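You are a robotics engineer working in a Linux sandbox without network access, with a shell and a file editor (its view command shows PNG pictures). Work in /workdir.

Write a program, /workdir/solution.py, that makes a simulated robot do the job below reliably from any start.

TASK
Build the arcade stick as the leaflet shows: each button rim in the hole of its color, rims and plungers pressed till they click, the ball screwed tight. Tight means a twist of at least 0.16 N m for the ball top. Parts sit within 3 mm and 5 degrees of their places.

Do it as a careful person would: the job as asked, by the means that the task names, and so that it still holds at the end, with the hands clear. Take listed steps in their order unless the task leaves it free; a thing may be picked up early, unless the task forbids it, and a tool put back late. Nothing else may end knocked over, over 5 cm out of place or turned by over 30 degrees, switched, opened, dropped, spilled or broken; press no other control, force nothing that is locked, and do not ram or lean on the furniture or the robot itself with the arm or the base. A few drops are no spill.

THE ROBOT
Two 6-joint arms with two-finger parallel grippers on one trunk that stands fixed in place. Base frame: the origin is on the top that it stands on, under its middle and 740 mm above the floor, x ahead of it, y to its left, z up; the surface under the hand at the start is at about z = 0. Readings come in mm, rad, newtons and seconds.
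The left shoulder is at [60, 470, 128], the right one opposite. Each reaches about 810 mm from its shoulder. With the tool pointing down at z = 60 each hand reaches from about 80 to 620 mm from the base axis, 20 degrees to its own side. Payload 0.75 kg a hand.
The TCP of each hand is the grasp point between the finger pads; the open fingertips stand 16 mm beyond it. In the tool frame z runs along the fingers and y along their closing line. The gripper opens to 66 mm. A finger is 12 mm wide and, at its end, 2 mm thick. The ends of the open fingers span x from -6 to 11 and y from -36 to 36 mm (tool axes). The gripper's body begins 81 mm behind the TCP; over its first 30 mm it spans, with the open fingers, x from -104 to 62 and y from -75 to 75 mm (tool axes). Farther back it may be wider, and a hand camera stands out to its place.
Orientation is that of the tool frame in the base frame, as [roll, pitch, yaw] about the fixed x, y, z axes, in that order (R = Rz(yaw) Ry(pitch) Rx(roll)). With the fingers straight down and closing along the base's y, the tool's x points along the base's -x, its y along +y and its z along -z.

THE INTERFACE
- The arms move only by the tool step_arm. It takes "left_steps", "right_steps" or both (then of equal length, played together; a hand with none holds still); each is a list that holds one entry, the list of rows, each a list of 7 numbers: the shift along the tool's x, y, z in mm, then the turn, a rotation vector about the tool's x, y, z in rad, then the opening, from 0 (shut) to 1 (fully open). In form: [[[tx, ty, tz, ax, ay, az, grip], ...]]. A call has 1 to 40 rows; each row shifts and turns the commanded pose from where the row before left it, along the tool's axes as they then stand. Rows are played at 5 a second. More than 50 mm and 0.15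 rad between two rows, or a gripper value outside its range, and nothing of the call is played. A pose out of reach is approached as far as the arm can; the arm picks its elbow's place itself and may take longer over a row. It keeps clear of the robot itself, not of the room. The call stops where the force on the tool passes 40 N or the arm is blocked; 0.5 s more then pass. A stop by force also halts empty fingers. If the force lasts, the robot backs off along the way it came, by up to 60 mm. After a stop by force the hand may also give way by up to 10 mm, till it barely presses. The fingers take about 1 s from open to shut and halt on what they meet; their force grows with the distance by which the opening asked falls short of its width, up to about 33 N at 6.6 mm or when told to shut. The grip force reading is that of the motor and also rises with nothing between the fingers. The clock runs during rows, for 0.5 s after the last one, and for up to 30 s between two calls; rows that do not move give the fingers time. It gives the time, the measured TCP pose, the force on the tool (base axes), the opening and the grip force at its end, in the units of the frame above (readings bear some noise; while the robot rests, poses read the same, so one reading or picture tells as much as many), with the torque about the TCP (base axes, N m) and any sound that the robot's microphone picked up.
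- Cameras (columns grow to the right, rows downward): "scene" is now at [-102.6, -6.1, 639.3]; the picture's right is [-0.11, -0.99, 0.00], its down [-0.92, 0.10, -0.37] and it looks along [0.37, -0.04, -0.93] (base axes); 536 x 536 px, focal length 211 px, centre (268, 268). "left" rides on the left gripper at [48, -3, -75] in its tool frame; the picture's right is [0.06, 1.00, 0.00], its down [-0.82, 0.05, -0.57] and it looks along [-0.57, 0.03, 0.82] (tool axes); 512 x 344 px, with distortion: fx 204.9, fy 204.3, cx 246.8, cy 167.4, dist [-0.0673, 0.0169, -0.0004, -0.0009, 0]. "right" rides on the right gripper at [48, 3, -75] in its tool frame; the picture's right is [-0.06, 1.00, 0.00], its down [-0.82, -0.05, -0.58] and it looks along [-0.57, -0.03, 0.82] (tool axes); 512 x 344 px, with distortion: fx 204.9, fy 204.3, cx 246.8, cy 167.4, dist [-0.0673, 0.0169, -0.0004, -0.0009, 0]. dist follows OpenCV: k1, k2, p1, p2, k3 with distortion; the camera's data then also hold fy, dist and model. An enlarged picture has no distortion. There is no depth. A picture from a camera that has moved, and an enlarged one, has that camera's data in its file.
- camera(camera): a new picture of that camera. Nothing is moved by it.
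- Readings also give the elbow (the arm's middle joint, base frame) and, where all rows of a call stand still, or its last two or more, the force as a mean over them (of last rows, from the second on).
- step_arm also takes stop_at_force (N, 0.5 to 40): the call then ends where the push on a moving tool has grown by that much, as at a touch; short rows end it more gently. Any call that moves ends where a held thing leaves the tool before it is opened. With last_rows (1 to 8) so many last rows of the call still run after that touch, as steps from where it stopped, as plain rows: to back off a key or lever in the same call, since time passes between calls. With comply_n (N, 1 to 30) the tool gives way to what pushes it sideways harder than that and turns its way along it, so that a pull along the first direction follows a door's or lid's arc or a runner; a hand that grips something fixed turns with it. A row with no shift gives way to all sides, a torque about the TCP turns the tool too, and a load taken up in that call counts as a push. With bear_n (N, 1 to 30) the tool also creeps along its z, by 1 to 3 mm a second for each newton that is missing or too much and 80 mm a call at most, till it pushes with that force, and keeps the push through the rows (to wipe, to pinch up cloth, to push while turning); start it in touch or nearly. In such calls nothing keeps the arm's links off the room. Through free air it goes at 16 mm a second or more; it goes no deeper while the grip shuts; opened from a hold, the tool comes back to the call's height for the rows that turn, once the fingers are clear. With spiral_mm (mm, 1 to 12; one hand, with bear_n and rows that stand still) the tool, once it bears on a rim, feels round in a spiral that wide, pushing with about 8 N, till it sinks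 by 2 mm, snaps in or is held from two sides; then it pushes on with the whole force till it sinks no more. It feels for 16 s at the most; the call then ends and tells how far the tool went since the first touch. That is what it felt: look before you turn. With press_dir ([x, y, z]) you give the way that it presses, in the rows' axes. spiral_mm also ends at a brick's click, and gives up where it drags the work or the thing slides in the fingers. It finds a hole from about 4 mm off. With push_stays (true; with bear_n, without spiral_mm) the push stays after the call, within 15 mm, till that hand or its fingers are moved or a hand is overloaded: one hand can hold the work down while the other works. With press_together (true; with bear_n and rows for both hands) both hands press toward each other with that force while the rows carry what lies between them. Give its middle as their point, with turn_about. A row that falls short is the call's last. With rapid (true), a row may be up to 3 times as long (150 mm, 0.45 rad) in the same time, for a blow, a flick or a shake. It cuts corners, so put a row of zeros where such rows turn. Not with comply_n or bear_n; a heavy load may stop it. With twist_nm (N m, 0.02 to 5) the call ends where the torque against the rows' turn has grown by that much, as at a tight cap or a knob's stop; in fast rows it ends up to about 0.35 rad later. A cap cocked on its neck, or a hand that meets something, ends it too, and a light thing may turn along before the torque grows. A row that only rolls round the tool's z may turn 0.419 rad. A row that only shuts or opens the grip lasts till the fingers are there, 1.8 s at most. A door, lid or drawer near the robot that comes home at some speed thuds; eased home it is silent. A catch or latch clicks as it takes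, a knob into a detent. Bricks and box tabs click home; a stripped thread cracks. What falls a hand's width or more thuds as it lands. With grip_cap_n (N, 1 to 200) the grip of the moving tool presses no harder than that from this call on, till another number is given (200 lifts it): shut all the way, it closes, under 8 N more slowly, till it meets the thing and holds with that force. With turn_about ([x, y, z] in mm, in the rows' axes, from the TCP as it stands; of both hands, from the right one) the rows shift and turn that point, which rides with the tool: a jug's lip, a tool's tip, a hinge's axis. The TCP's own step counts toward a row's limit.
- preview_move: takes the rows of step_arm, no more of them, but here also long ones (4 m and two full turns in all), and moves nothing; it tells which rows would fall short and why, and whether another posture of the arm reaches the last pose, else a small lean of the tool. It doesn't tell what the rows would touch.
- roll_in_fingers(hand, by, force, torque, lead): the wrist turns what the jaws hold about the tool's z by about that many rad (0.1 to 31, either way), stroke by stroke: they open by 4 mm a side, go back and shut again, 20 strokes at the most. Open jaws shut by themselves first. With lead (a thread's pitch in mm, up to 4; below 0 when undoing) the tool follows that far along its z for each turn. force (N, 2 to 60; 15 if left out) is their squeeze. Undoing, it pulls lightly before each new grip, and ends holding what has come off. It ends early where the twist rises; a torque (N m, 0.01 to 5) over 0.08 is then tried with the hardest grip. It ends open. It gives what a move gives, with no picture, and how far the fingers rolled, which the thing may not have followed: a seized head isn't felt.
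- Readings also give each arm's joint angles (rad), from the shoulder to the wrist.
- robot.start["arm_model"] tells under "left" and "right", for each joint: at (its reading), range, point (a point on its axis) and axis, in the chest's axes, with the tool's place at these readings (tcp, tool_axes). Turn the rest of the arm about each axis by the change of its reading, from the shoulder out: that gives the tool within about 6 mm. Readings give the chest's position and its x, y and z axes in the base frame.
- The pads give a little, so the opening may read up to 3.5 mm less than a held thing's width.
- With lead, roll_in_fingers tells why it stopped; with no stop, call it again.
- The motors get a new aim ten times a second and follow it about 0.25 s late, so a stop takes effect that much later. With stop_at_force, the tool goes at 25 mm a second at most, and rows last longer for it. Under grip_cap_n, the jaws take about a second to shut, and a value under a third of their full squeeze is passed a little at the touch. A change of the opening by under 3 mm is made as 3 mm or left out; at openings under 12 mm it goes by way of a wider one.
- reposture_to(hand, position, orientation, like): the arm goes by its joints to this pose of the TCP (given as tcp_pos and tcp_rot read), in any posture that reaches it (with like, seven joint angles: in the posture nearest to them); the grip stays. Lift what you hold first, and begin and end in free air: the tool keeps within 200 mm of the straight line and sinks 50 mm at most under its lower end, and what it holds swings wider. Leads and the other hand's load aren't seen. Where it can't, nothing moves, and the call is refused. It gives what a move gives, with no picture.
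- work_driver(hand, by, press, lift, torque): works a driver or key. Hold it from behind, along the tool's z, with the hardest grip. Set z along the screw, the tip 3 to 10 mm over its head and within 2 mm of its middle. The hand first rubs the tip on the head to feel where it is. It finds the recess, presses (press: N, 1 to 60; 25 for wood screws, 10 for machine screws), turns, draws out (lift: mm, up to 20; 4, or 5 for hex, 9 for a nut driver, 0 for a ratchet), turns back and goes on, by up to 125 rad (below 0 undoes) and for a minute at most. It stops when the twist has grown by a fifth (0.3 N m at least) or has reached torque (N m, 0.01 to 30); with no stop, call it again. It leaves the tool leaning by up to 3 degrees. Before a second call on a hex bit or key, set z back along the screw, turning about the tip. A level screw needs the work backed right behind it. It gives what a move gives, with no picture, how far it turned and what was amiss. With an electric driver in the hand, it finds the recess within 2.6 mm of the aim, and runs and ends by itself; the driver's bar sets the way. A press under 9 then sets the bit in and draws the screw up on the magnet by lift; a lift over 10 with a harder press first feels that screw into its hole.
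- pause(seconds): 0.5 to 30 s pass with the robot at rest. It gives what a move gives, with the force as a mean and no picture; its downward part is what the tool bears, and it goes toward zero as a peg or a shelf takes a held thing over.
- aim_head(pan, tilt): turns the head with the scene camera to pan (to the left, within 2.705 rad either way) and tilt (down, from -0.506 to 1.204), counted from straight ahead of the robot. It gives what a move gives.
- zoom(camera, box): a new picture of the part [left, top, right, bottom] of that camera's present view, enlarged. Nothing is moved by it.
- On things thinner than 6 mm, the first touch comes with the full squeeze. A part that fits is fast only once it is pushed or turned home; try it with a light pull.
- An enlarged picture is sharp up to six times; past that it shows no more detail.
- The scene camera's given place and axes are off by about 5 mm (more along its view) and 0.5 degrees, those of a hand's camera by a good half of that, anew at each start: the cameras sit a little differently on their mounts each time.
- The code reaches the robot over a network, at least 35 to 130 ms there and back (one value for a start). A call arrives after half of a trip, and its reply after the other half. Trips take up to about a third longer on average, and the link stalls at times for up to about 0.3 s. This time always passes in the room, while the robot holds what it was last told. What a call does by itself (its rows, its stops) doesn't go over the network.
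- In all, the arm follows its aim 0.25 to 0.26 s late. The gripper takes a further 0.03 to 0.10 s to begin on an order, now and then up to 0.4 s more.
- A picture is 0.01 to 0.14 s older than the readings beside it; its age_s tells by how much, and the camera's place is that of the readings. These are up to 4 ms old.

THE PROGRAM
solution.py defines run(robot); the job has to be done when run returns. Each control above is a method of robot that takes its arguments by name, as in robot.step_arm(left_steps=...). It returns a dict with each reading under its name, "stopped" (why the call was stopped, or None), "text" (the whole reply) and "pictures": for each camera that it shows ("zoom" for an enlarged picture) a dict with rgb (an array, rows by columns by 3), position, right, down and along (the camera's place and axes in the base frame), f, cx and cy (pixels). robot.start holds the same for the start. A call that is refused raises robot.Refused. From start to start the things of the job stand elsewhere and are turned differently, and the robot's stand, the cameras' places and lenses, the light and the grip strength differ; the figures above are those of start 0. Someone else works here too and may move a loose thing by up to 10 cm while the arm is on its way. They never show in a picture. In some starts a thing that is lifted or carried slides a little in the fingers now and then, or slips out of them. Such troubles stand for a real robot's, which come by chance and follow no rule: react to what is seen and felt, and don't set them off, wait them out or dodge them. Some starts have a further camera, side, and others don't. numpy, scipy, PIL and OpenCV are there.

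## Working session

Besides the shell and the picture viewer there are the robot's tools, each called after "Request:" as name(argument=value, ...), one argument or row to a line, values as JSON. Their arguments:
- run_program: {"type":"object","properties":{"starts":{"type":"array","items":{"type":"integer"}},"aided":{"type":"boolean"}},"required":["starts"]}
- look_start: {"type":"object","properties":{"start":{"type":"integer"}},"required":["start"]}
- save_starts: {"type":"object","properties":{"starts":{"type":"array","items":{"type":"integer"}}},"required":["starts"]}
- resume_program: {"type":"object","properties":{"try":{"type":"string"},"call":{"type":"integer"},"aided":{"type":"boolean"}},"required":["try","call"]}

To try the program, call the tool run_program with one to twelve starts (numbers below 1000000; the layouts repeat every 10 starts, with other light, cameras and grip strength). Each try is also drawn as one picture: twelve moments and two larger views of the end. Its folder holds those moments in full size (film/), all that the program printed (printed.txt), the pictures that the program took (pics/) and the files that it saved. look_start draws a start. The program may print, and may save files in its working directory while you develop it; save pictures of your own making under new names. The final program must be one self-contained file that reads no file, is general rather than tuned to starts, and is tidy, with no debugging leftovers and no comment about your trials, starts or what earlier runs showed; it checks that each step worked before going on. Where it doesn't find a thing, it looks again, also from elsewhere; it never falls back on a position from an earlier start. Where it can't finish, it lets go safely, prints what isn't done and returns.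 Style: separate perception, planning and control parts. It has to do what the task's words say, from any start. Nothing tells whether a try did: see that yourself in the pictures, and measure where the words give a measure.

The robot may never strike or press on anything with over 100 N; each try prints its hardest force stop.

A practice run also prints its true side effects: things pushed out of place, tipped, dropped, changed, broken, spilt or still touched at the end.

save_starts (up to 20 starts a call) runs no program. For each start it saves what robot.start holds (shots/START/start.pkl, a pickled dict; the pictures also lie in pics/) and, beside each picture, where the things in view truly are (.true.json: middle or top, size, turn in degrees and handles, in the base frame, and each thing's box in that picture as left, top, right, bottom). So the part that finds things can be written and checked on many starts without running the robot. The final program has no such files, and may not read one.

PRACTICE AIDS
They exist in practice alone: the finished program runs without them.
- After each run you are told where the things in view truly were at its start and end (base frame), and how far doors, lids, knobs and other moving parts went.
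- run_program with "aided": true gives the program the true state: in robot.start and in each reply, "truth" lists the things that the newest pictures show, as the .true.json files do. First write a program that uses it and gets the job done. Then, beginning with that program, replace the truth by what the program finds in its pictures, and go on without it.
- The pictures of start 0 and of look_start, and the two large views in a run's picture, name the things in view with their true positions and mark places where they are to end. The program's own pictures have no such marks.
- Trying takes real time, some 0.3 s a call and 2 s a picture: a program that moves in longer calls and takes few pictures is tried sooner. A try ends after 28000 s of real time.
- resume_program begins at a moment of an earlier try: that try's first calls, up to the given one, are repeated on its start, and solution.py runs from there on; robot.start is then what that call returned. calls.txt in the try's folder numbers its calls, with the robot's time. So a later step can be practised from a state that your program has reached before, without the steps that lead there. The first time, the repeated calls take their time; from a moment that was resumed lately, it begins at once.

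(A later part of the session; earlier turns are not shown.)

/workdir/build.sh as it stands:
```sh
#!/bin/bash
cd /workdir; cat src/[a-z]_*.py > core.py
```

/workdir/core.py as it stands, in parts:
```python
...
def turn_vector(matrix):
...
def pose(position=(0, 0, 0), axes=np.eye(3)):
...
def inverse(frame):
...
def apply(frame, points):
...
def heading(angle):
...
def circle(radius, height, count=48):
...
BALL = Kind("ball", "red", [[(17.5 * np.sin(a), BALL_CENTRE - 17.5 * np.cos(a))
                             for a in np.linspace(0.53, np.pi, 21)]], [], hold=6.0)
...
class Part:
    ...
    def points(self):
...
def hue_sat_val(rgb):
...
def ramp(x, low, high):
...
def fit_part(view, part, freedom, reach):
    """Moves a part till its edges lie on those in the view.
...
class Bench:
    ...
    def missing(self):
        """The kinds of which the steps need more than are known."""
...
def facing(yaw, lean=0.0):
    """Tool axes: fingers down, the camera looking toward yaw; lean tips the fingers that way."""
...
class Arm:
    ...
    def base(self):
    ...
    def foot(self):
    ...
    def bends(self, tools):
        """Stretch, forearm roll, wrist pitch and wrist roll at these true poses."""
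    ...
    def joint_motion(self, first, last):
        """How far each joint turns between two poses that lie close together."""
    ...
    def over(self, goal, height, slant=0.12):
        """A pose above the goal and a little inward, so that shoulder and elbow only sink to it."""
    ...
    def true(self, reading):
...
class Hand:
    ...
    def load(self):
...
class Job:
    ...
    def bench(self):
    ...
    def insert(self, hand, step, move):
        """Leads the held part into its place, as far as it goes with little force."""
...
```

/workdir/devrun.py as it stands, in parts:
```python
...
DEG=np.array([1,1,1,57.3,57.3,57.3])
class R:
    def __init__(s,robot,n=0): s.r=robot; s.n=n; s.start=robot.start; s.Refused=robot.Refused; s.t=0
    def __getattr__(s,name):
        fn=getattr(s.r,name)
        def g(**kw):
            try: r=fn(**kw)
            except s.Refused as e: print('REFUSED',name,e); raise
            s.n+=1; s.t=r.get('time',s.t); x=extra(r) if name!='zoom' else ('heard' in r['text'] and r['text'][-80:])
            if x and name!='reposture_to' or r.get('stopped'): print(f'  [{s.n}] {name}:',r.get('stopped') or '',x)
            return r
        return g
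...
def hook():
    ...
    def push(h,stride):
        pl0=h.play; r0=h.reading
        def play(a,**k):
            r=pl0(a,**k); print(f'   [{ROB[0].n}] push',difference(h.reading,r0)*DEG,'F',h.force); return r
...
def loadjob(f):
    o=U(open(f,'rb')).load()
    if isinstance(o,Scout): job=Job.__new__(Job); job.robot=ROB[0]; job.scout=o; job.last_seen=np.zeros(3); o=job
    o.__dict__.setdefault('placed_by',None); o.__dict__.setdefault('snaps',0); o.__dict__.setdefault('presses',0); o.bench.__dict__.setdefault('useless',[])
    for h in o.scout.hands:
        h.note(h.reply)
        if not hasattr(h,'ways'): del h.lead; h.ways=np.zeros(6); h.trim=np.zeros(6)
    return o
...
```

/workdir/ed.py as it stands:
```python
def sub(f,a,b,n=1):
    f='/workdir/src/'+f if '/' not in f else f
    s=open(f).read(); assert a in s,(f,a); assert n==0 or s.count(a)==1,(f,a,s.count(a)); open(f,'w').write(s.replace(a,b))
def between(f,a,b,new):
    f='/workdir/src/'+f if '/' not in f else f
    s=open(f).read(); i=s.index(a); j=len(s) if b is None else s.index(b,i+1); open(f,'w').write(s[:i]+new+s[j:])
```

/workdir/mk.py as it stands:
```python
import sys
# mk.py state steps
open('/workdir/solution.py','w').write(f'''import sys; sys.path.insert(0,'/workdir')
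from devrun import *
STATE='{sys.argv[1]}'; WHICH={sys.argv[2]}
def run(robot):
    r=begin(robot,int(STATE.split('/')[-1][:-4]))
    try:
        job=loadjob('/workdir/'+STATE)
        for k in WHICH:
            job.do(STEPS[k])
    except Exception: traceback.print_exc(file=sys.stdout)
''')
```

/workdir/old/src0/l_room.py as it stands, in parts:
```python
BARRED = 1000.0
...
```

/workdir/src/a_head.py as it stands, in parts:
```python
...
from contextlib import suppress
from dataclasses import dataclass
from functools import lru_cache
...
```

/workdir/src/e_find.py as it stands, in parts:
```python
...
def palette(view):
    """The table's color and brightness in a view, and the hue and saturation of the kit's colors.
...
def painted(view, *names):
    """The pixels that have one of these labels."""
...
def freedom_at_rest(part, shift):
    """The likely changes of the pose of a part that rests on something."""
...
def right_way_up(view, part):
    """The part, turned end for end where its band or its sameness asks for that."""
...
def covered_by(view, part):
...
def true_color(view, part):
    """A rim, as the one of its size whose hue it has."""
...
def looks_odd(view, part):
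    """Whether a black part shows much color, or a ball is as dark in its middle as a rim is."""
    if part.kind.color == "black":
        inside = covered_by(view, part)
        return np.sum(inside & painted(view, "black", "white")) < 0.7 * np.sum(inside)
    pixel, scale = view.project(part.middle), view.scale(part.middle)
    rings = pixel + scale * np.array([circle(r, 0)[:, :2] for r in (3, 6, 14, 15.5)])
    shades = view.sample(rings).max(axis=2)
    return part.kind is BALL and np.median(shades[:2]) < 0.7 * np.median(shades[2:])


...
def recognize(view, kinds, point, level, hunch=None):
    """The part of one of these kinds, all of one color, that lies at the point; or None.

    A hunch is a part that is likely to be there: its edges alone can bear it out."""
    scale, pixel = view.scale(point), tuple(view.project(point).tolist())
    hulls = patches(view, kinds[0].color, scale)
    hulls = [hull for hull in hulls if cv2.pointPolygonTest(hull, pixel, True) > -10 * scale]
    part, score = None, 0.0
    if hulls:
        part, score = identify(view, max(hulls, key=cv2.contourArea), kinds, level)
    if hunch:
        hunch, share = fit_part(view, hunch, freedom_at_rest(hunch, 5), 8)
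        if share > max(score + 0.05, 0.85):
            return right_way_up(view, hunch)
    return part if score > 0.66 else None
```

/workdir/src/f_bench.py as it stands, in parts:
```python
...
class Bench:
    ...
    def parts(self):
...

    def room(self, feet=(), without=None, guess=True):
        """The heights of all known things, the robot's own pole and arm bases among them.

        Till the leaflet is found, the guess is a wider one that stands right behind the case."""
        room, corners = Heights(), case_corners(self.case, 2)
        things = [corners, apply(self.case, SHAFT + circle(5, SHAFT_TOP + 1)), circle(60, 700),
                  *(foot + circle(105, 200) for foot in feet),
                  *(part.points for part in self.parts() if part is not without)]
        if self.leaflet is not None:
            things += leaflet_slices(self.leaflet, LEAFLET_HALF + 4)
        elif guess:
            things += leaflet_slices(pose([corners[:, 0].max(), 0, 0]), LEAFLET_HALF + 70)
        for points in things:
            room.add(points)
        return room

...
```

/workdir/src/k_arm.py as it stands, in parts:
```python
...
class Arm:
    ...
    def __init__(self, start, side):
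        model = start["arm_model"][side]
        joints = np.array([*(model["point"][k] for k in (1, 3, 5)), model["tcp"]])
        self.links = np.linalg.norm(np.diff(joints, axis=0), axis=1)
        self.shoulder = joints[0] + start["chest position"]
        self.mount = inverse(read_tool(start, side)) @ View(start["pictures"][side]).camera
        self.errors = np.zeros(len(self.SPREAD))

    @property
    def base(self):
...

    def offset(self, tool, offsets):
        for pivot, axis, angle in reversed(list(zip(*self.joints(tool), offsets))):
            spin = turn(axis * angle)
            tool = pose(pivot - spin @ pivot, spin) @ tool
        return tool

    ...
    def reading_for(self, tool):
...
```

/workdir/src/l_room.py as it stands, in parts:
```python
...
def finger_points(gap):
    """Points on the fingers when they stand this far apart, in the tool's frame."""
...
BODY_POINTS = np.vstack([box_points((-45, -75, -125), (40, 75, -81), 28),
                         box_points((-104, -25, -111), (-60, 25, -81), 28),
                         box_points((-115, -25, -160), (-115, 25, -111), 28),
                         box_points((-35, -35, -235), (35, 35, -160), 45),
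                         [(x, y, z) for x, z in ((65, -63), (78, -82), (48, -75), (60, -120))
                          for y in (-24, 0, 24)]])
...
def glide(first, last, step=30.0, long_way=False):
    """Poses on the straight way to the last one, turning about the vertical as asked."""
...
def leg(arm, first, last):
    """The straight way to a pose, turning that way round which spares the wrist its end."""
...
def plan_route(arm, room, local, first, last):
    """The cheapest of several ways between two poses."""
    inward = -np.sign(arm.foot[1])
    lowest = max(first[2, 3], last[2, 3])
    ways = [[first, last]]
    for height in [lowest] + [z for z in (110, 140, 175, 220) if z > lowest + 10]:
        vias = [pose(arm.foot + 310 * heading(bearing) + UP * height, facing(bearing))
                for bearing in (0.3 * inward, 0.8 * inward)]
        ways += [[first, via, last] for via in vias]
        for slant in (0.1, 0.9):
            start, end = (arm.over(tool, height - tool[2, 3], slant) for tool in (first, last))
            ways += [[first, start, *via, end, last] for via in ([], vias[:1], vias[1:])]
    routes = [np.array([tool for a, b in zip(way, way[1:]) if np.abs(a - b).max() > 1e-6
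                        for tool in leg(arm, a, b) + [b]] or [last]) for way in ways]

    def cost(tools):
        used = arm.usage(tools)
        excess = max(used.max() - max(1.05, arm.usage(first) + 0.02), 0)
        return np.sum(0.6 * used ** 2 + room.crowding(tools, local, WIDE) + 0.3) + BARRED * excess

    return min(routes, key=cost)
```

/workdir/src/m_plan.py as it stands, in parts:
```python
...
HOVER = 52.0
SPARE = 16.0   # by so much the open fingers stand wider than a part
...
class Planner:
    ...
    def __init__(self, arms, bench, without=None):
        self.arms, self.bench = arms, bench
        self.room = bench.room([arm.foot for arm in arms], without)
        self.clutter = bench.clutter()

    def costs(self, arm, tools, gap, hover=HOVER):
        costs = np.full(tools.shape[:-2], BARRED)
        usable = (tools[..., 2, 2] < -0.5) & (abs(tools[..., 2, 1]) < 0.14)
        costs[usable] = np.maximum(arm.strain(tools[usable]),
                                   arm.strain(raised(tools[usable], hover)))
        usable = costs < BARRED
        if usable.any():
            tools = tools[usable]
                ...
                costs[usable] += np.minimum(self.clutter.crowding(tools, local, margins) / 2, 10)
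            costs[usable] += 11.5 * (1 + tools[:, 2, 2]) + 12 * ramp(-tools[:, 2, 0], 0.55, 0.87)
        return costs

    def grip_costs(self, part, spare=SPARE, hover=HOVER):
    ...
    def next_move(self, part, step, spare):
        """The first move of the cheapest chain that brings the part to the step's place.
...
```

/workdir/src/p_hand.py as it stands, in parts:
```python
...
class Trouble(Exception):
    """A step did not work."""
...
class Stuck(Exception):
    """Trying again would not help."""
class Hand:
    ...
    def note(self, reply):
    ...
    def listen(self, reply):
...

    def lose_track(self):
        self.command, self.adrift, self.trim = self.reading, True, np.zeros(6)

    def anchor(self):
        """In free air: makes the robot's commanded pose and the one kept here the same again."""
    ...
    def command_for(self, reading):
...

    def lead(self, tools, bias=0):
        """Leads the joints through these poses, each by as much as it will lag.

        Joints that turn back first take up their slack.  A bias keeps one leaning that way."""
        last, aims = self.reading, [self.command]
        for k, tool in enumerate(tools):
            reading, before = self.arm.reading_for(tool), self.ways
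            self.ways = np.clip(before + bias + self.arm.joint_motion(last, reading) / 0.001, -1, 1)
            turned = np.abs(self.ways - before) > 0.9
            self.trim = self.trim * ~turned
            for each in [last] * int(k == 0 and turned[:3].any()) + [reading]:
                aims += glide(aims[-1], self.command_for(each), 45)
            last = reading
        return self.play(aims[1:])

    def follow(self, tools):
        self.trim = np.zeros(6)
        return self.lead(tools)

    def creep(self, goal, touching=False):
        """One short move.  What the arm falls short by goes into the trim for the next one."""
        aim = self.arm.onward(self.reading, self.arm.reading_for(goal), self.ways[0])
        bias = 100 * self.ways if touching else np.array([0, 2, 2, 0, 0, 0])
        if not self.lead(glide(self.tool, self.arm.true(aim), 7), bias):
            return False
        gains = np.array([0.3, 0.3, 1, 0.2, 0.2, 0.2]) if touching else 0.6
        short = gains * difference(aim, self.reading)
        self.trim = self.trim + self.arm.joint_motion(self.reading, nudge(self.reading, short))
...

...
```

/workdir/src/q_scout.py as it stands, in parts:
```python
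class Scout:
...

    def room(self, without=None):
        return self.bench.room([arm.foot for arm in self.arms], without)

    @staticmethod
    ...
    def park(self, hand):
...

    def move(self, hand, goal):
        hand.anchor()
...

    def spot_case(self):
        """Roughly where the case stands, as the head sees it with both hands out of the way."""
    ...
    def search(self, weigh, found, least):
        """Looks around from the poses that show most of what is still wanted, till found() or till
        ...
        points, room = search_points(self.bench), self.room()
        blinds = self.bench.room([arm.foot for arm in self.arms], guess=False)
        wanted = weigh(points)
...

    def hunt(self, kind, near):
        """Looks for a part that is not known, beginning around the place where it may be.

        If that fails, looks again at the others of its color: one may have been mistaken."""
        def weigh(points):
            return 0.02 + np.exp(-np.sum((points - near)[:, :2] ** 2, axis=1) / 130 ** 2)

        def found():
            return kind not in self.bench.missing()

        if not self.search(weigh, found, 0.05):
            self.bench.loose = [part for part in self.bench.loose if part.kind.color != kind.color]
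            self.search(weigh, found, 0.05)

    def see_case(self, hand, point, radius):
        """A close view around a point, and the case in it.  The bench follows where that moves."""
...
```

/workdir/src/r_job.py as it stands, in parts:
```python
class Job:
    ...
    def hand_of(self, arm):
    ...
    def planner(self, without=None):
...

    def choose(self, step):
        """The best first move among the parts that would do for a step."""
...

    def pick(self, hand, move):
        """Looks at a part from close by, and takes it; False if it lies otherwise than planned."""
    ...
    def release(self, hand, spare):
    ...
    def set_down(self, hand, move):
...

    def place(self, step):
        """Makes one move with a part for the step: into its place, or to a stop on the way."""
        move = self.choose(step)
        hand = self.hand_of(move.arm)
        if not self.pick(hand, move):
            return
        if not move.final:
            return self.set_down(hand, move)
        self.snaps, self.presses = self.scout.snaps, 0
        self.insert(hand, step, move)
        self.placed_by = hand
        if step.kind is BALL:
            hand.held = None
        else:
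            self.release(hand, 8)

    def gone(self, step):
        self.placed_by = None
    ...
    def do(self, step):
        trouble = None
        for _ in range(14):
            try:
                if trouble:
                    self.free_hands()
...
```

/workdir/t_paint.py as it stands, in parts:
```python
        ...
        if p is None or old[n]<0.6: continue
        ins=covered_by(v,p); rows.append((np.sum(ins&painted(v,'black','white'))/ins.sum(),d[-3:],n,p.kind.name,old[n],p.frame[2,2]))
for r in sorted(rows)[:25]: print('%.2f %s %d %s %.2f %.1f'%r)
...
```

View /workdir/a.png

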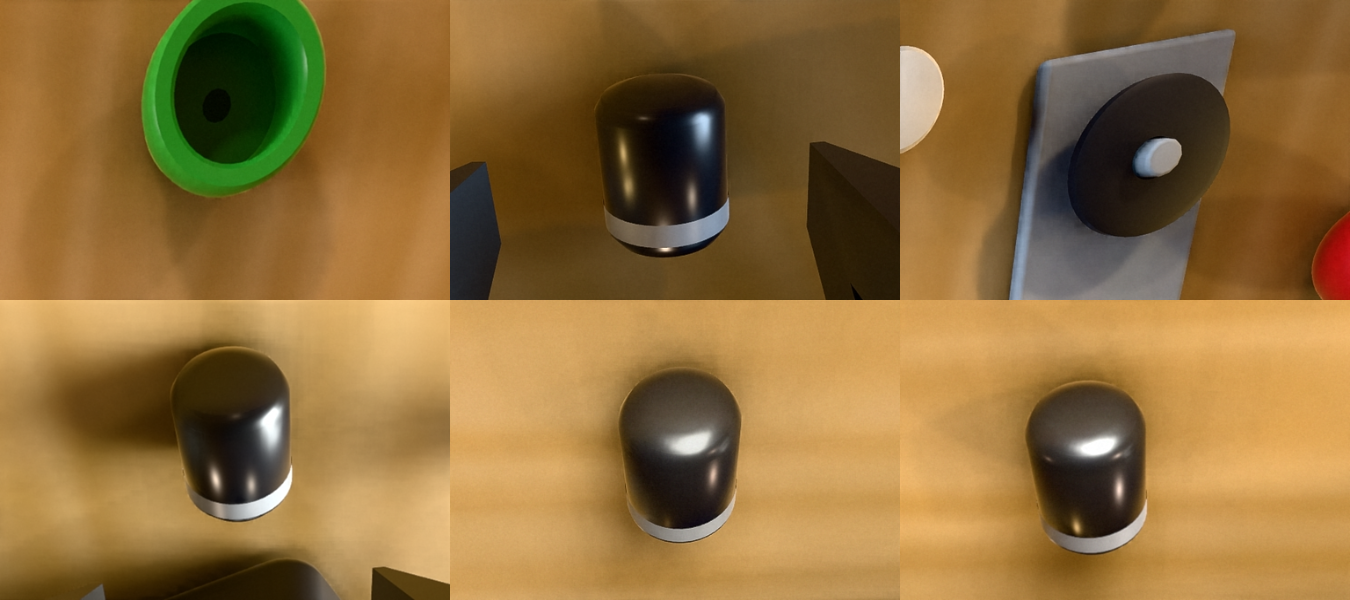

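```bash
cd /workdir && sed -i "s/rows.append((np.sum(ins&painted(v,'black','white'))\/ins.sum()/rows.append((-np.sum(ins\&~painted(v,'white')\&(v.rgb.max(axis=2)>0.55*255*palette(v)[1]))\/ins.sum()/" t_paint.py && python3 t_paint.py | head -12
```

```text
-0.49 122 82 dust cover 0.68 1.0
-0.14 109 544 black plunger 0.73 1.0
-0.14 109 556 black plunger 0.68 1.0
-0.14 109 550 black plunger 0.71 1.0
-0.14 109 532 black plunger 0.74 1.0
-0.14 109 538 black plunger 0.72 1.0
-0.13 109 562 black plunger 0.67 1.0
-0.12 104 91 dust cover 0.64 1.0
-0.11 110 103 black plunger 0.88 -0.0
-0.10 103 79 black plunger 0.80 0.0
-0.10 118 118 black plunger 0.84 -0.0
-0.09 104 493 black plunger 0.82 -0.0
```

```bash
cd /workdir && cat > /tmp/e2.py <<'EOF'
import sys; sys.path.insert(0,'/workdir')
from ed import *
sub('e_find.py','''    """Whether a black part shows much color, or a ball is as dark in its middle as a rim is."""
    if part.kind.color == "black":
        inside = covered_by(view, part)
        return np.sum(inside & painted(view, "black", "white")) < 0.7 * np.sum(inside)
''','''    """Whether a black part shows much bright color, or a ball is dark in its middle like a rim."""
    if part.kind.color == "black":
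        inside = covered_by(view, part)
        bright = hue_sat_val(view.rgb)[2] > 0.55 * palette(view)[1]
        return np.sum(inside & bright & ~painted(view, "white")) > 0.27 * np.sum(inside)
''')
sub('e_find.py','''    A hunch is a part that is likely to be there: its edges alone can bear it out."""
''','''    A hunch is a part that is likely to be there, such as an upright rim: its edges alone can
    bear it out."""
''')
sub('e_find.py','''    if hunch:
        hunch, share = fit_part(view, hunch, freedom_at_rest(hunch, 5), 8)
        if share > max(score + 0.05, 0.85):
            return right_way_up(view, hunch)
''','''    if hunch is None and kinds[0] in RIMS.values():
        hunch = Part(kinds[0], pose([*point[:2], level]))
    if hunch:
        hunch, share = fit_part(view, hunch, freedom_at_rest(hunch, 5), 11)
        if share > max(score + 0.05, 0.85):
            return true_color(view, right_way_up(view, hunch))
''')
# the pole, as each arm knows it
sub('f_bench.py','def room(self, feet=(), without=None, guess=True):','def room(self, arms=(), without=None, guess=True):')
sub('f_bench.py','''        things = [corners, apply(self.case, SHAFT + circle(5, SHAFT_TOP + 1)), circle(60, 700),
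                  *(foot + circle(105, 200) for foot in feet),
                  *(part.points for part in self.parts() if part is not without)]
''','''        things = [corners, apply(self.case, SHAFT + circle(5, SHAFT_TOP + 1)),
                  *(part.points for part in self.parts() if part is not without)]
        for arm in arms:
            things += [arm.foot + circle(105, 200), arm.base[:3, 3] + circle(60, 700)]
''')
sub('m_plan.py','bench.room([arm.foot for arm in arms], without)','bench.room(arms, without)')
sub('q_scout.py','''    def room(self, without=None):
        return self.bench.room([arm.foot for arm in self.arms], without)
''','''    def room(self):
        return self.bench.room(self.arms)
''')
sub('q_scout.py','self.bench.room([arm.foot for arm in self.arms], guess=False)','self.bench.room(self.arms, guess=False)')
# routes
between('l_room.py','def leg','\n    def cost','''def leg(arm, first, last, pivot):
    """The way to a pose on which a point of the tool's axis goes straight.  The hand turns that
    way round which spares the wrist its end."""
    def way(long_way):
        tools = glide(first @ pose(pivot * UP), last @ pose(pivot * UP), long_way=long_way)
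        return [tool @ pose(-pivot * UP) for tool in tools]

    short = way(False)
    leap = np.abs(np.diff(arm.bends(np.array([first, *short]))[3])).max()
    return short if leap < np.pi else way(True)


def plan_routes(arm, room, local, first, last):
    """Several ways between two poses, the cheapest first."""
    inward = -np.sign(arm.foot[1])
    lowest = max(first[2, 3], last[2, 3])
    ways = [[first, last]]
    for height in [lowest] + [z for z in (110, 140, 175, 220) if z > lowest + 10]:
        vias = [pose(arm.foot + 310 * heading(bearing) + UP * height, facing(bearing))
                for bearing in (0.3 * inward, 0.8 * inward)]
        ways += [[first, via, last] for via in vias]
        for slant in (0.1, 0.9):
            start, end = (arm.over(tool, height - tool[2, 3], slant) for tool in (first, last))
            ways += [[first, start, *via, end, last] for via in ([], vias[:1], vias[1:])]
    routes = [np.array([tool for a, b in zip(way, way[1:]) if np.abs(a - b).max() > 1e-6
                        for tool in leg(arm, a, b, pivot) + [b]] or [last])
              for pivot in (0, -arm.links[2]) for way in ways]
''')
sub('l_room.py','return min(routes, key=cost)','return sorted(routes, key=cost)')
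EOF
python3 /tmp/e2.py; sed -n 28,85p src/l_room.py; cat solution.py | head -50; head -c 1500 runs/031_start0/printed.txt
```

```text
                          for y in (-24, 0, 24)]])


CLOSE = ((2, -2), (4, -2), (8, -2))
CLEAR = ((6, 4), (16, 9), (30, 20))
WIDE = ((8, 12), (20, 24), (34, 34))


def glide(first, last, step=30.0, long_way=False):
    """Poses on the straight way to the last one, turning about the vertical as asked."""
    spin = wrap(azimuth(last[:3, 1]) - azimuth(first[:3, 1]))
    spin -= long_way * np.copysign(2 * np.pi, spin)
    tip = turn_vector(first[:3, :3].T @ turn(-UP * spin) @ last[:3, :3])
    shift = last[:3, 3] - first[:3, 3]
    count = int(max(np.linalg.norm(shift) / step, np.linalg.norm([spin, *tip]) / 0.115)) + 1
    return [pose(first[:3, 3] + share * shift,
                 turn(UP * spin * share) @ first[:3, :3] @ turn(tip * share))
            for share in np.arange(1, count + 1) / count]


def leg(arm, first, last, pivot):
    """The way to a pose on which a point of the tool's axis goes straight.  The hand turns that
    way round which spares the wrist its end."""
    def way(long_way):
        tools = glide(first @ pose(pivot * UP), last @ pose(pivot * UP), long_way=long_way)
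        return [tool @ pose(-pivot * UP) for tool in tools]

    short = way(False)
    leap = np.abs(np.diff(arm.bends(np.array([first, *short]))[3])).max()
    return short if leap < np.pi else way(True)


def plan_routes(arm, room, local, first, last):
    """Several ways between two poses, the cheapest first."""
    inward = -np.sign(arm.foot[1])
    lowest = max(first[2, 3], last[2, 3])
    ways = [[first, last]]
    for height in [lowest] + [z for z in (110, 140, 175, 220) if z > lowest + 10]:
        vias = [pose(arm.foot + 310 * heading(bearing) + UP * height, facing(bearing))
                for bearing in (0.3 * inward, 0.8 * inward)]
        ways += [[first, via, last] for via in vias]
        for slant in (0.1, 0.9):
            start, end = (arm.over(tool, height - tool[2, 3], slant) for tool in (first, last))
            ways += [[first, start, *via, end, last] for via in ([], vias[:1], vias[1:])]
    routes = [np.array([tool for a, b in zip(way, way[1:]) if np.abs(a - b).max() > 1e-6
                        for tool in leg(arm, a, b, pivot) + [b]] or [last])
              for pivot in (0, -arm.links[2]) for way in ways]

    def cost(tools):
        used = arm.usage(tools)
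        excess = max(used.max() - max(1.05, arm.usage(first) + 0.02), 0)
        return np.sum(0.6 * used ** 2 + room.crowding(tools, local, WIDE) + 0.3) + BARRED * excess

    return sorted(routes, key=cost)
import sys; sys.path.insert(0,'/workdir')
from devrun import *
def run(robot):
    sys.stdout=open('out.txt','w',buffering=1)
    arm=Arm(robot.start,'right'); now=read_tool(robot.start,'right')
    rng=np.random.default_rng(0); data=[]
    t0=time.time()
    while len(data)<900 and time.time()-t0<600:
        if len(data)%3<2:
            p=arm.foot+rng.uniform(100,260)*heading(rng.uniform(-0.6,2.0))+UP*rng.uniform(15,130)
        else:
            p=rng.uniform(60,200)*heading(rng.uniform(-2.0,0.6))+UP*rng.uniform(15,130)
        T=pose(p,facing(rng.uniform(-np.pi,np.pi),rng.uniform(-1.0,1.0)))
        if arm.usage(T)>1.1: continue
        ps=leg(arm,now,T); ps=ps[::-1][::4][::-1]
        rows=[]; c=now
        for a in ps:
            s=inverse(c)@a; c=a; rows.append([*s[:3,3].tolist(),*turn_vector(s[:3,:3]).tolist(),0.6])
        try: r=robot.preview_move(right_steps=[rows])
        except robot.Refused as e: print('REF',e); continue
        data.append((T,len(rows),r['text']))
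        if len(data)<25: print(len(rows),r['text'][:700])
    pickle.dump((arm,data),open('prev.pkl','wb')); print(len(data),time.time()-t0)
```

```bash
cd /workdir && head -c 3500 runs/031_start0/out.txt; python3 - <<'EOF'
import sys; sys.path.insert(0,'/workdir')
import pickle,re,collections
import core
arm,data=pickle.load(open('runs/031_start0/prev.pkl','rb'))
c=collections.Counter(re.sub(r'[-\d.]+','#',t)[:260] for _,_,t in data)
for k,v in c.most_common(14): print(v,k)
EOF
```

```text
3 every row is in reach
7 every row is in reach
4 every row is in reach
3 right hand would fall short: row 3 (row 3: the arm would meet the robot's body; short by 33.0 mm and 0.087 rad; no clear posture reaches the last pose from here; it does with the tool turned by [-0.087, 0.506, 0.087] rad about the base axes)
4 every row is in reach
4 every row is in reach
6 every row is in reach
3 every row is in reach
9 every row is in reach
7 every row is in reach
5 right hand would fall short: row 5 (row 5: the arm would meet the robot's body; short by 19.0 mm and 0.14 rad; no clear posture reaches the last pose from here; it does with the tool turned by [0.017, 0.157, 0.209] rad about the base axes)
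4 right hand would fall short: row 4 (row 4: the arm would meet the robot's body; short by 3.0 mm and 0.0 rad; no clear posture reaches the last pose from here; it does with the tool turned by [0.052, 0.244, -0.07] rad about the base axes)
3 every row is in reach
7 every row is in reach
7 every row is in reach
4 every row is in reach
9 every row is in reach
6 every row is in reach
6 every row is in reach
6 every row is in reach
8 every row is in reach
7 every row is in reach
6 every row is in reach
4 every row is in reach
900 89.54270720481873
691 every row is in reach
96 right hand would fall short: row # (row #: the arm would meet the robot's body; short by # mm and # rad; no clear posture reaches the last pose from here)
91 right hand would fall short: row # (row #: the arm would meet the robot's body; short by # mm and # rad; no clear posture reaches the last pose from here; it does with the tool turned by [#, #, #] rad about the base axes)
9 right hand would fall short: row #, # (row #: the arm would meet the robot's body; short by # mm and # rad; no clear posture reaches the last pose from here)
5 right hand would fall short: row # (row #: the arm would meet the robot's body; short by # mm and # rad; another posture of the arm reaches the last pose)
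3 right hand would fall short: row #, # (row #: the arm would meet the robot's body; short by # mm and # rad; no clear posture reaches the last pose from here; it does with the tool turned by [#, #, #] rad about the base axes)
2 right hand would fall short: row #, # (row #: the arm would meet the robot's body; short by # mm and # rad; another posture of the arm reaches the last pose)
1 right hand would fall short: row # (row #: the arm would meet the other arm; short by # mm and # rad; another posture of the arm reaches the last pose)
1 right hand would fall short: row #, #, # (row #: the arm would meet the robot's body; short by # mm and # rad; no clear posture reaches the last pose from here; it does with the tool turned by [#, #, #] rad about the base axes)
1 right hand would fall short: row #, # (row #: the arm would meet the other arm; short by # mm and # rad; another posture of the arm reaches the last pose)
```

```bash
cd /workdir && cat > /tmp/e3.py <<'EOF'
import sys; sys.path.insert(0,'/workdir')
from ed import *
sub('l_room.py','"""Several ways between two poses, the cheapest first."""','"""The few best of several ways between two poses, the cheapest first."""')
sub('l_room.py','    return sorted(routes, key=cost)','''    costs = np.array([cost(route) for route in routes])
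    return [routes[k] for k in np.argsort(costs)[:8] if costs[k] < costs.min() + 20]''')
sub('k_arm.py','''        self.errors = np.zeros(len(self.SPREAD))
''','''        self.errors = np.zeros(len(self.SPREAD))
        self.shunned = []   # poses that did not work out, each with a reach and a cost
''')
sub('k_arm.py','''    def offset(self, tool, offsets):''','''    def dislike(self, tools):
        """The cost of these poses for being like the shunned ones."""
        weights = np.array([60, 60, 60, 1])
        return sum(cost * (np.linalg.norm((tools - tool) * weights, axis=(1, 2)) < reach)
                   for tool, reach, cost in self.shunned)

    def offset(self, tool, offsets):''')
sub('m_plan.py','''            costs[usable] += 11.5 * (1 + tools[:, 2, 2]) + 12 * ramp(-tools[:, 2, 0], 0.55, 0.87)
''','''            costs[usable] += 11.5 * (1 + tools[:, 2, 2]) + 12 * ramp(-tools[:, 2, 0], 0.55, 0.87)
            costs[usable] += arm.dislike(tools)
''')
between('p_hand.py','    def play','    def lose_track','''    def steps(self, aims):
        """The argument that leads the command through these poses."""
        steps = [inverse(last) @ aim for last, aim in zip([self.command, *aims], aims)]
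        return {self.side + "_steps": [[
            [*step[:3, 3].tolist(), *turn_vector(step[:3, :3]).tolist(), self.gap / self.SPAN]
            for step in steps]]}

    def play(self, aims, **options):
        """Leads the command through these poses; tells if it got to the end."""
        for at in range(0, len(aims), 40):
            some = aims[at:at + 40]
            self.note(self.robot.step_arm(**self.steps(some), **options))
            self.command = some[-1]
            if self.reply["stopped"] or "short by" in self.reply["text"]:
                self.lose_track()
                return False
        return True

    def can_follow(self, tools):
        """Whether the robot, which keeps clear of itself, would go through these poses."""
        some = tools[::-(len(tools) // 40 + 1)][::-1]
        aims = [self.command_for(self.arm.reading_for(tool)) for tool in some]
        reply = self.robot.preview_move(**self.steps(aims))
        self.listen(reply)
        return "fall short" not in reply["text"]

''')
between('q_scout.py','    def move','    def spot_case','''    def make_way(self, hand):
        self.park(self.hands[1 - self.hands.index(hand)])

    def routes(self, hand, goal):
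        hand.anchor()
        local = [BODY_POINTS, finger_points(max(hand.gap, hand.width))]
        local += [hand.held.points[::3]] if hand.held else []
        return plan_routes(hand.arm, self.room(), np.vstack(local), hand.tool, goal)

    def move(self, hand, goal):
        routes = self.routes(hand, goal)
        if not hand.follow(next(filter(hand.can_follow, routes), routes[0])):
            raise Trouble(f"the {hand.side} hand did not get to its goal")

    def travel(self, hand, goal):
        """Moves a hand through free air, with the other one out of its way."""
        self.make_way(hand)
        self.move(hand, goal)

    def reaches(self, hand, tool):
        """Whether the robot would let a hand come down to a pose, and a little farther inward."""
        self.make_way(hand)
        down = [tool, hand.arm.over(tool, 1, slant=6)]
        routes = self.routes(hand, hand.arm.over(tool, HOVER))
        return any(hand.can_follow([*route, *down]) for route in routes[:3])

''')
between('q_scout.py','    def hunt','    def see_case','''    def hunt(self, kind, near):
        """Looks for a part that is not known, beginning around the place where it may be.

        If that fails, it may have been mistaken for another: then all are looked for anew."""
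        def weigh(points):
            return 0.02 + np.exp(-np.sum((points - near)[:, :2] ** 2, axis=1) / 130 ** 2)

        if not self.search(weigh, lambda: kind not in self.bench.missing(), 0.05):
            self.bench.loose = []
            self.search(weigh, lambda: not self.bench.missing(), 0.05)

''')
between('r_job.py','    def choose','    def pick','''    def best_move(self, parts, step):
        for spare in (SPARE, 7):
            moves = [self.planner(part).next_move(part, step, spare) for part in parts]
            if any(moves):
                return min(filter(None, moves), key=lambda move: move.cost)
        self.bench.loose = [part for part in self.bench.loose if part not in parts]
        self.bench.useless += parts
        raise Trouble(f"no hand can bring the {step.kind.name} to its place")

    def choose(self, step):
        """The best first move that the robot allows, among the parts that would do for a step."""
        if step.kind in self.bench.missing():
            self.scout.hunt(step.kind, self.last_seen)
        parts = [part for part in self.bench.loose if part.kind is step.kind]
        if not parts:
            raise Stuck(f"no {step.kind.name} was found that a hand can use")
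        for _ in range(20):
            move = self.best_move(parts, step)
            hand = self.hand_of(move.arm)
            barred = [tool for tool in (move.pick, move.place) if not self.scout.reaches(hand, tool)]
            if not barred:
                return move
            for tool in barred:
                move.arm.shunned += [(tool, 15, BARRED), (tool, 45, 1)]
        raise Trouble(f"the robot is in its own way at the {step.kind.name}")

''')
between('r_job.py','    def place','    def gone','''    def place(self, step):
        """Makes one move with a part for the step.  If it fails, the next one is to differ."""
        move = self.choose(step)
        hand = self.hand_of(move.arm)
        try:
            if self.pick(hand, move):
                if move.final:
                    self.put_in(hand, step, move)
                else:
                    self.set_down(hand, move)
        except Trouble:
            move.arm.shunned += [(move.pick, 45, 6), (move.place, 45, 3)]
            raise

''')
sub('r_job.py','''    def place(self, step):''','''    def put_in(self, hand, step, move):
        self.snaps, self.presses = self.scout.snaps, 0
        self.insert(hand, step, move)
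        self.placed_by = hand
        if step.kind is BALL:
            hand.held = None
        else:
            self.release(hand, 8)

    def place(self, step):''')
sub('r_job.py','''        trouble = None
        for _ in range(14):''','''        trouble = None
        for arm in self.scout.arms:
            arm.shunned = []
        for _ in range(14):''')
sub('/workdir/devrun.py',"        h.note(h.reply)\n","        h.note(h.reply); h.arm.__dict__.setdefault('shunned',[])\n")
sub('/workdir/devrun.py',"            s.n+=1;","            if name=='preview_move':\n                s.n+=PREV\n                if 'fall short' in r['text']: print(f'  [{s.n}] PREVIEW',r['text'][:140])\n                return r\n            s.n+=1;")
sub('/workdir/devrun.py',"class R:","PREV=1\nclass R:")
EOF
python3 /tmp/e3.py && ./build.sh && awk 'length>100{print FILENAME": "FNR}' src/*; wc -l runs/031_start0/calls.txt; head -5 runs/031_start0/calls.txt; python3 mk.py runs/030_start120/st/840.pkl "[15]"; ls runs/030_start120/st | tr '\n' ' '
```

```text
src/r_job.py: 46
900 runs/031_start0/calls.txt
1 0.0 s preview_move
2 0.1 s preview_move
3 0.1 s preview_move
4 0.2 s preview_move
5 0.2 s preview_move
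125.pkl 167.pkl 211.pkl 254.pkl 300.pkl 343.pkl 384.pkl 437.pkl 458.pkl 500.pkl 543.pkl 641.pkl 681.pkl 721.pkl 760.pkl 800.pkl 840.pkl 841.pkl 846.pkl 851.pkl 856.pkl 861.pkl 866.pkl 871.pkl 876.pkl 881.pkl 886.pkl 891.pkl 896.pkl 901.pkl 906.pkl 
```

```bash
cd /workdir && python3 - <<'EOF'
from ed import *
sub('r_job.py','''            hand = self.hand_of(move.arm)
            barred = [tool for tool in (move.pick, move.place) if not self.scout.reaches(hand, tool)]
''','''            hand, tools = self.hand_of(move.arm), (move.pick, move.place)
            barred = [tool for tool in tools if not self.scout.reaches(hand, tool)]
''')
EOF
./build.sh; python3 mk.py runs/030_start120/st/840.pkl "[15,16]"; ls runs | grep 030_start120
```

```text
030_start120
```

Request:
resume_program(
  try="030_start120",
  call=840,
)

```text
start 120: the program ran to its end; ended at 1143 s after 112 calls; force stops 1, the hardest at 40 N; side effects: none; picture: runs/032_start120/film.png
truly, at the start (base frame, mm): arcade stick case middle [208.0, -60.0, 47.0], turned -89.0 degrees; dust cover middle [370.0, -267.0, 15.0], turned -86.0 degrees; shaft sleeve middle [303.0, -456.0, 14.0], turned -64.0 degrees; red button rim middle [253.0, 264.0, 12.0], turned -81.0 degrees; yellow button rim middle [11.0, 285.0, 12.0], turned 122.0 degrees; green button rim middle [316.0, 261.0, 12.0], turned -148.0 degrees; blue button rim middle [327.0, 137.0, 12.0], turned -165.0 degrees; orange button rim middle [491.0, 220.0, 12.0], turned 63.0 degrees; purple button rim middle [70.0, 165.0, 12.0], turned -130.0 degrees; pink button rim middle [414.0, -49.0, 12.0], turned 152.0 degrees; teal button rim middle [401.0, 266.0, 12.0], turned 40.0 degrees; white plunger middle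 [55.0, -240.0, 11.0], turned -169.0 degrees; white plunger middle [402.0, -175.0, 11.0], turned -86.0 degrees; white plunger middle [6.0, -124.0, 11.0], turned -115.0 degrees; white plunger middle [257.0, -325.0, 11.0], turned 109.0 degrees; white plunger middle [433.0, -456.0, 11.0], turned 101.0 degrees
truly, at the end (base frame, mm): arcade stick case middle [208.0, -60.0, 47.0], turned -89.0 degrees; dust cover middle [186.0, 32.0, 54.0], turned 101.0 degrees; shaft sleeve middle [303.0, -456.0, 14.0], turned -64.0 degrees; red button rim middle [208.0, -48.0, 48.0], turned -135.0 degrees; yellow button rim middle [219.0, -95.0, 48.0], turned -10.0 degrees; green button rim middle [216.0, -143.0, 48.0], turned -55.0 degrees; blue button rim middle [158.0, -45.0, 48.0], turned -134.0 degrees; orange button rim middle [169.0, -93.0, 48.0], turned 17.0 degrees; purple button rim middle [166.0, -141.0, 48.0], turned 163.0 degrees; pink button rim middle [270.0, -130.0, 48.0], turned 166.0 degrees; teal button rim middle [271.0, -174.0, 48.0], turned 98.0 degrees; white plunger middle [208.0, -48.0, 56.0], turned 177.0 degrees; white plunger middle [166.0, -141.0, 56.0], turned -55.0 degrees; white plunger middle [169.0, -93.0, 56.0], turned -118.0 degrees; white plunger middle [219.0, -95.0, 56.0], turned 136.0 degrees; white plunger middle [216.0, -143.0, 56.0], turned 165.0 degrees
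```

```bash
cd /workdir && python3 summ.py 032; grep -E "^==|PREVIEW|done|stopped" runs/032_start120/out.txt | cut -c1-220
```

```text
===== 032_start120 done 0
(0) [844] (right hand): the arm was blocked (arm near the robot's body); the commanded pose is now the measured one stopped in row 29 (right
(0) [844] white plunger in the blue rim: the right hand did not get to its goal
(0) [852] step_arm:  right hand out of reach, approached as far as the arm can: row 27 (row 27: the arm would meet the robot's body; short b
(0) [852] white plunger in the blue rim: the right hand did not get to its goal
(0) [860] step_arm:  right hand out of reach, approached as far as the arm can: row 25 (row 25: the arm would meet the robot's body; short b
(0) [860] white plunger in the blue rim: the right hand did not get to its goal
(0) [868] step_arm:  right hand out of reach, approached as far as the arm can: row 25 (row 25: the arm would meet the robot's body; short b
(0) [868] white plunger in the blue rim: the right hand did not get to its goal
== [842] t=0/877 white plunger in the blue rim from [  87.4 -342.8   12.9] [0. 0. 1.] arm 1 final cost 10.8 pick z [0.16, -0.59, -0.79] place z [-0.61, 0.0, -0.79]
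  [844] step_arm: stopped in row 29 (right hand): the arm was blocked (arm near the robot's body); the commanded pose is now the measured one stopped in row 29 (right hand): the arm was blocked (arm near the robot's body
== [850] t=1024/886 white plunger in the blue rim from [  87.4 -342.8   12.9] [0. 0. 1.] arm 1 final cost 17.8 pick z [0.16, -0.59, -0.79] place z [-0.43, 0.43, -0.79]
== [858] t=1036/895 white plunger in the blue rim from [  87.4 -342.8   12.9] [0. 0. 1.] arm 1 final cost 25.5 pick z [0.16, -0.59, -0.79] place z [0.3, 0.53, -0.79]
== [866] t=1047/903 white plunger in the blue rim from [  87.4 -342.8   12.9] [0. 0. 1.] arm 1 final cost 31.8 pick z [0.16, -0.59, -0.79] place z [-0.61, 0.0, -0.79]
== [874] t=1058/912 white plunger in the blue rim from [  87.4 -342.8   12.9] [0. 0. 1.] arm 1 final cost 32.9 pick z [-0.61, -0.35, -0.71] place z [-0.18, 0.68, -0.71]
== [921] t=1109/964 dust cover on the shaft from [ 366.7 -259.7   12.6] [0. 0. 1.] arm 1 final cost 3.2 pick z [-0.0, -0.13, -0.99] place z [-0.03, 0.13, -0.99]
```

```bash
cd /workdir && sed -n 1,60p runs/032_start120/out.txt | cut -c1-420; sed -n 838,880p runs/032_start120/calls.txt
```

```text
== [842] t=0/877 white plunger in the blue rim from [  87.4 -342.8   12.9] [0. 0. 1.] arm 1 final cost 10.8 pick z [0.16, -0.59, -0.79] place z [-0.61, 0.0, -0.79]
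  [844] step_arm: stopped in row 29 (right hand): the arm was blocked (arm near the robot's body); the commanded pose is now the measured one stopped in row 29 (right hand): the arm was blocked (arm near the robot's body); the commanded pose is now the measured one
white plunger in the blue rim: the right hand did not get to its goal
SAVED trouble at call 844
   [847] rise 52.0 [  88.2 -323.8  134. ]
== [850] t=1024/886 white plunger in the blue rim from [  87.4 -342.8   12.9] [0. 0. 1.] arm 1 final cost 17.8 pick z [0.16, -0.59, -0.79] place z [-0.43, 0.43, -0.79]
  [852] step_arm:  right hand out of reach, approached as far as the arm can: row 27 (row 27: the arm would meet the robot's body; short by 6.0 mm and 0.035 rad)
white plunger in the blue rim: the right hand did not get to its goal
SAVED trouble at call 852
   [855] rise 52.0 [  86.4 -336.5  132. ]
== [858] t=1036/895 white plunger in the blue rim from [  87.4 -342.8   12.9] [0. 0. 1.] arm 1 final cost 25.5 pick z [0.16, -0.59, -0.79] place z [0.3, 0.53, -0.79]
  [860] step_arm:  right hand out of reach, approached as far as the arm can: row 25 (row 25: the arm would meet the robot's body; short by 8.0 mm and 0.035 rad)
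white plunger in the blue rim: the right hand did not get to its goal
SAVED trouble at call 860
   [863] rise 52.0 [  87.9 -335.3  132.5]
== [866] t=1047/903 white plunger in the blue rim from [  87.4 -342.8   12.9] [0. 0. 1.] arm 1 final cost 31.8 pick z [0.16, -0.59, -0.79] place z [-0.61, 0.0, -0.79]
  [868] step_arm:  right hand out of reach, approached as far as the arm can: row 25 (row 25: the arm would meet the robot's body; short by 6.0 mm and 0.035 rad)
white plunger in the blue rim: the right hand did not get to its goal
SAVED trouble at call 868
   [871] rise 52.0 [  86.5 -336.4  132.3]
== [874] t=1058/912 white plunger in the blue rim from [  87.4 -342.8   12.9] [0. 0. 1.] arm 1 final cost 32.9 pick z [-0.61, -0.35, -0.71] place z [-0.18, 0.68, -0.71]
 [876] t=1064/916 move right [  95.5 -343.1   78. ] off [ 1.8 -0.6 -1.   0.  -0.3 -0.1]
   [877] creep z=66.0 [ 1.6 -0.3 -0.1  0.2 -0.2 -0. ] trim [0.2 0.  0. ] F [2.  0.9 5.9]
  [878] identify white -> white plunger 0.96 [  87.4 -342.1   11.7] [0. 0. 1.]
  [878] recognize fit white plunger 1.0 moved [ 0.1  0.7 -1.3  0.   0.   0. ] mid [  87.4 -342.1   11.6]
   [879] creep z=50.7 [-0.2  1.  -0.1  0.2 -0.2 -0. ] trim [0.1 0.1 0. ] F [3.  0.  6.5]
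   [880] creep z=38.7 [-0.9 -0.8  0.3 -0.4  0.5  0.2] trim [ 0.1 -0.1  0.1] F [-0.7 -0.7  5.1]
   [881] creep z=30.7 [ 1.2  0.9 -0.6  0.1 -0.3  0.1] trim [ 0.  -0.1  0.2] F [2.5 1.4 5.7]
   [882] creep z=24.7 [ 0.1  0.3  0.1  0.1 -0.1  0.1] trim [-0.  -0.1  0.2] F [2.8 0.6 5.4]
   [884] gap 0 -> 22.4 [  97.8 -335.9   24.6]
   [885] rise 52.0 [  99.7 -335.9   76.4]
 [887] t=1081/932 move right [151.1 -58.6 126. ] off [-0.2 -0.3 -1.9 -0.3  0.1  0.3]
   [888] creep z=112.0 [-0.3 -0.7 -1.8 -0.3  0.2  0.4] trim [ 0.1 -0.2  0. ] F [2.1 1.1 5. ]
  [889] see_held fit white plunger 1.0 moved [ 0.9 -0.7 -0.  -0.3 -0.1  0. ] mid [148.7 -46.8  97.3]
   held [-9.   0.7 24.8] [ 40.7  -0.  -40.4] w 22.4
  [890] case 100 of 103 moved [-0.2  0.4 -0.1 -0.3  0.2  0.1]
   [891] creep z=99.9 [-0.1  0.6 -1.  -0.3 -0.1 -0. ] trim [-0.  -0.3  0.1] F [1.9 0.  5.1]
   [892] creep z=91.9 [ 0.3  0.1 -0.1 -0.  -0.1 -0.4] trim [-0.  -0.3  0.1] F [2.8 0.5 5.3]
  [893] see_held fit white plunger 1.0 moved [-0.  -0.1  0.1 -0.1 -0.   0. ] mid [149.4 -42.2  79. ]
   held [-9.   0.6 24.7] [ 40.7   0.  -40.3] w 22.4
  [894] case 105 of 100 moved [ 0.  -0.   0.2 -0.3  0.1  0. ]
   [895] creep z=88.1 [-0.1  0.2 -0.1 -0.1 -0.  -0.3] trim [-0.  -0.3  0.2] F [2.2 0.2 5.3]
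   [896] creep z=85.6 [ 0.1  0.4  0.2 -0.1 -0.1 -0.2] trim [-0.1 -0.3  0.3] F [1.4 0.8 5.7]
   [897] creep z=83.3 [-0.6 -0.4  0.8 -0.   0.  -0.3] trim [-0.1 -0.2  0.3] F [ 2.4 -0.2  4.9]
   [898] creep z=81.6 [-0.5 -0.  -0.5  0.  -0.  -0.3] trim [-0.1 -0.2  0.2] F [1.3 0.8 5.3]
   [899] creep z=78.6 [-0.2 -0.2 -0.2  0.3 -0.1 -0.5] trim [-0.1 -0.2  0. ] F [1.9 0.  4.9]
   [900] creep z=77.1 [-0.1  0.4 -0.9  0.3  0.  -0.7] trim [-0.1 -0.4  0. ] F [2.2 0.7 4.3]
   [900] sink rest -0.9
   [901] creep z=74.6 [ 0.2 -0.4 -0.1  0.1 -0.2 -0.6] trim [-0.1 -0.3 -0.1] F [1.8 0.9 4.6]
   [901] sink rest -0.1
   [903] gap 31.9 -> 32.4 [152.  -52.4  74.2]
   [904] rise 52.0 [153.  -53.1 123.9]
 [906] t=1098/949 move right [150.8 -46.5 120.8] off [-0.   0.6 -0.8 -0.1 -0.1  0.1]
   [907] creep z=108.8 [-0.3  0.6 -0.5 -0.1 -0.3  0.3] trim [-0.1 -0.1  0.1] F [1.  2.7 5.1]
  [908] case 121 of 102 moved [-0.6 -0.4  0.1 -0.3  0.  -0.1]
   [909] creep z=96.9 [-0.4  0.1 -1.3 -0.1 -0.3  0.3] trim [-0.1 -0.2  0. ] F [0.6 1.3 5.4]
   [910] creep z=90.9 [-0.1 -0.1  0.1  0.  -0.3  0.1] trim [-0.1 -0.1 -0.1] F [1.4 1.7 5. ]
   [911] creep z=86.9 [-0.2  0.1 -0.3 -0.  -0.3 -0. ] trim [-0.1 -0.1 -0.1] F [1.8 0.4 4.3]
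   [912] creep z=83.5 [-0.3  0.1  1.   0.  -0.3 -0.1] trim [-0.1 -0.  -0.1] F [-0.5  2.6  7. ]
   [913] creep z=81.5 [-0.3  0.4  2.7  0.2 -0.3  0.2] trim [-0.1  0.1 -0.1] F [-2.3 -5.8  7.5]
838 1009.5 s step_arm
839 1010.5 s step_arm
840 1012.4 s step_arm
841 1012.8 s preview_move
842 1013.2 s preview_move
843 1013.6 s preview_move
844 1019.8 s step_arm
845 1020.8 s step_arm
846 1021.7 s step_arm
847 1023.7 s step_arm
848 1024.5 s reposture_to
849 1024.8 s preview_move
850 1025.0 s preview_move
851 1025.3 s preview_move
852 1031.2 s step_arm
853 1032.2 s step_arm
854 1033.2 s step_arm
855 1035.1 s step_arm
856 1036.0 s reposture_to
857 1036.2 s preview_move
858 1036.5 s preview_move
859 1036.8 s preview_move
860 1042.3 s step_arm
861 1043.3 s step_arm
862 1044.3 s step_arm
863 1046.2 s step_arm
864 1047.1 s reposture_to
865 1047.4 s preview_move
866 1047.6 s preview_move
867 1047.8 s preview_move
868 1053.4 s step_arm
869 1054.3 s step_arm
870 1055.3 s step_arm
871 1057.3 s step_arm
872 1058.1 s reposture_to
873 1058.3 s preview_move
874 1058.6 s preview_move
875 1058.8 s preview_move
876 1063.9 s step_arm
877 1064.8 s step_arm
878 1064.9 s zoom
879 1067.1 s step_arm
880 1068.1 s step_arm
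```

```bash
cd /workdir && cat > /tmp/e4.py <<'EOF'
import sys; sys.path.insert(0,'/workdir')
from ed import *
between('p_hand.py','    def can_follow','    def lose_track','')
between('p_hand.py','    def lead','    def creep','''    def lead(self, tools, bias=0):
        """The commands that lead the joints through these poses, each by as much as it will lag.

        Joints that turn back first take up their slack.  A bias keeps one leaning that way."""
        last, aims = self.reading, [self.command]
        for k, tool in enumerate(tools):
            reading, before = self.arm.reading_for(tool), self.ways
            self.ways = np.clip(before + bias + self.arm.joint_motion(last, reading) / 0.001, -1, 1)
            turned = np.abs(self.ways - before) > 0.9
            self.trim = self.trim * ~turned
            for each in [last] * int(k == 0 and turned[:3].any()) + [reading]:
                aims += glide(aims[-1], self.command_for(each), 45)
            last = reading
        return aims[1:]

    def follow(self, tools):
        self.trim = np.zeros(6)
        return self.play(self.lead(tools))

    def can_follow(self, tools):
        """Whether the robot, which keeps clear of itself, would go through these poses."""
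        aims = copy(self).lead(tools)
        reply = self.robot.preview_move(**self.steps(aims[::-(len(aims) // 40 + 1)][::-1]))
        self.listen(reply)
        return "fall short" not in reply["text"]

''')
sub('p_hand.py','if not self.lead(glide(self.tool, self.arm.true(aim), 7), bias):','if not self.play(self.lead(glide(self.tool, self.arm.true(aim), 7), bias)):')
sub('a_head.py','from dataclasses','from copy import copy\nfrom dataclasses')
sub('q_scout.py','''        down = [tool, hand.arm.over(tool, 1, slant=6)]
        routes = self.routes(hand, hand.arm.over(tool, HOVER))
        return any(hand.can_follow([*route, *down]) for route in routes[:3])
''','''        hover = hand.arm.over(tool, HOVER)
        down = [tool, *(hand.arm.over(each, 1, slant=8) for each in (tool, hover))]
        return any(hand.can_follow([*route, *down]) for route in self.routes(hand, hover)[:3])
''')
EOF
python3 /tmp/e4.py && ./build.sh && awk 'length>100{print FILENAME": "FNR}' src/*; python3 mk.py runs/030_start120/st/840.pkl "[15]"
```

```text
(no output)
```

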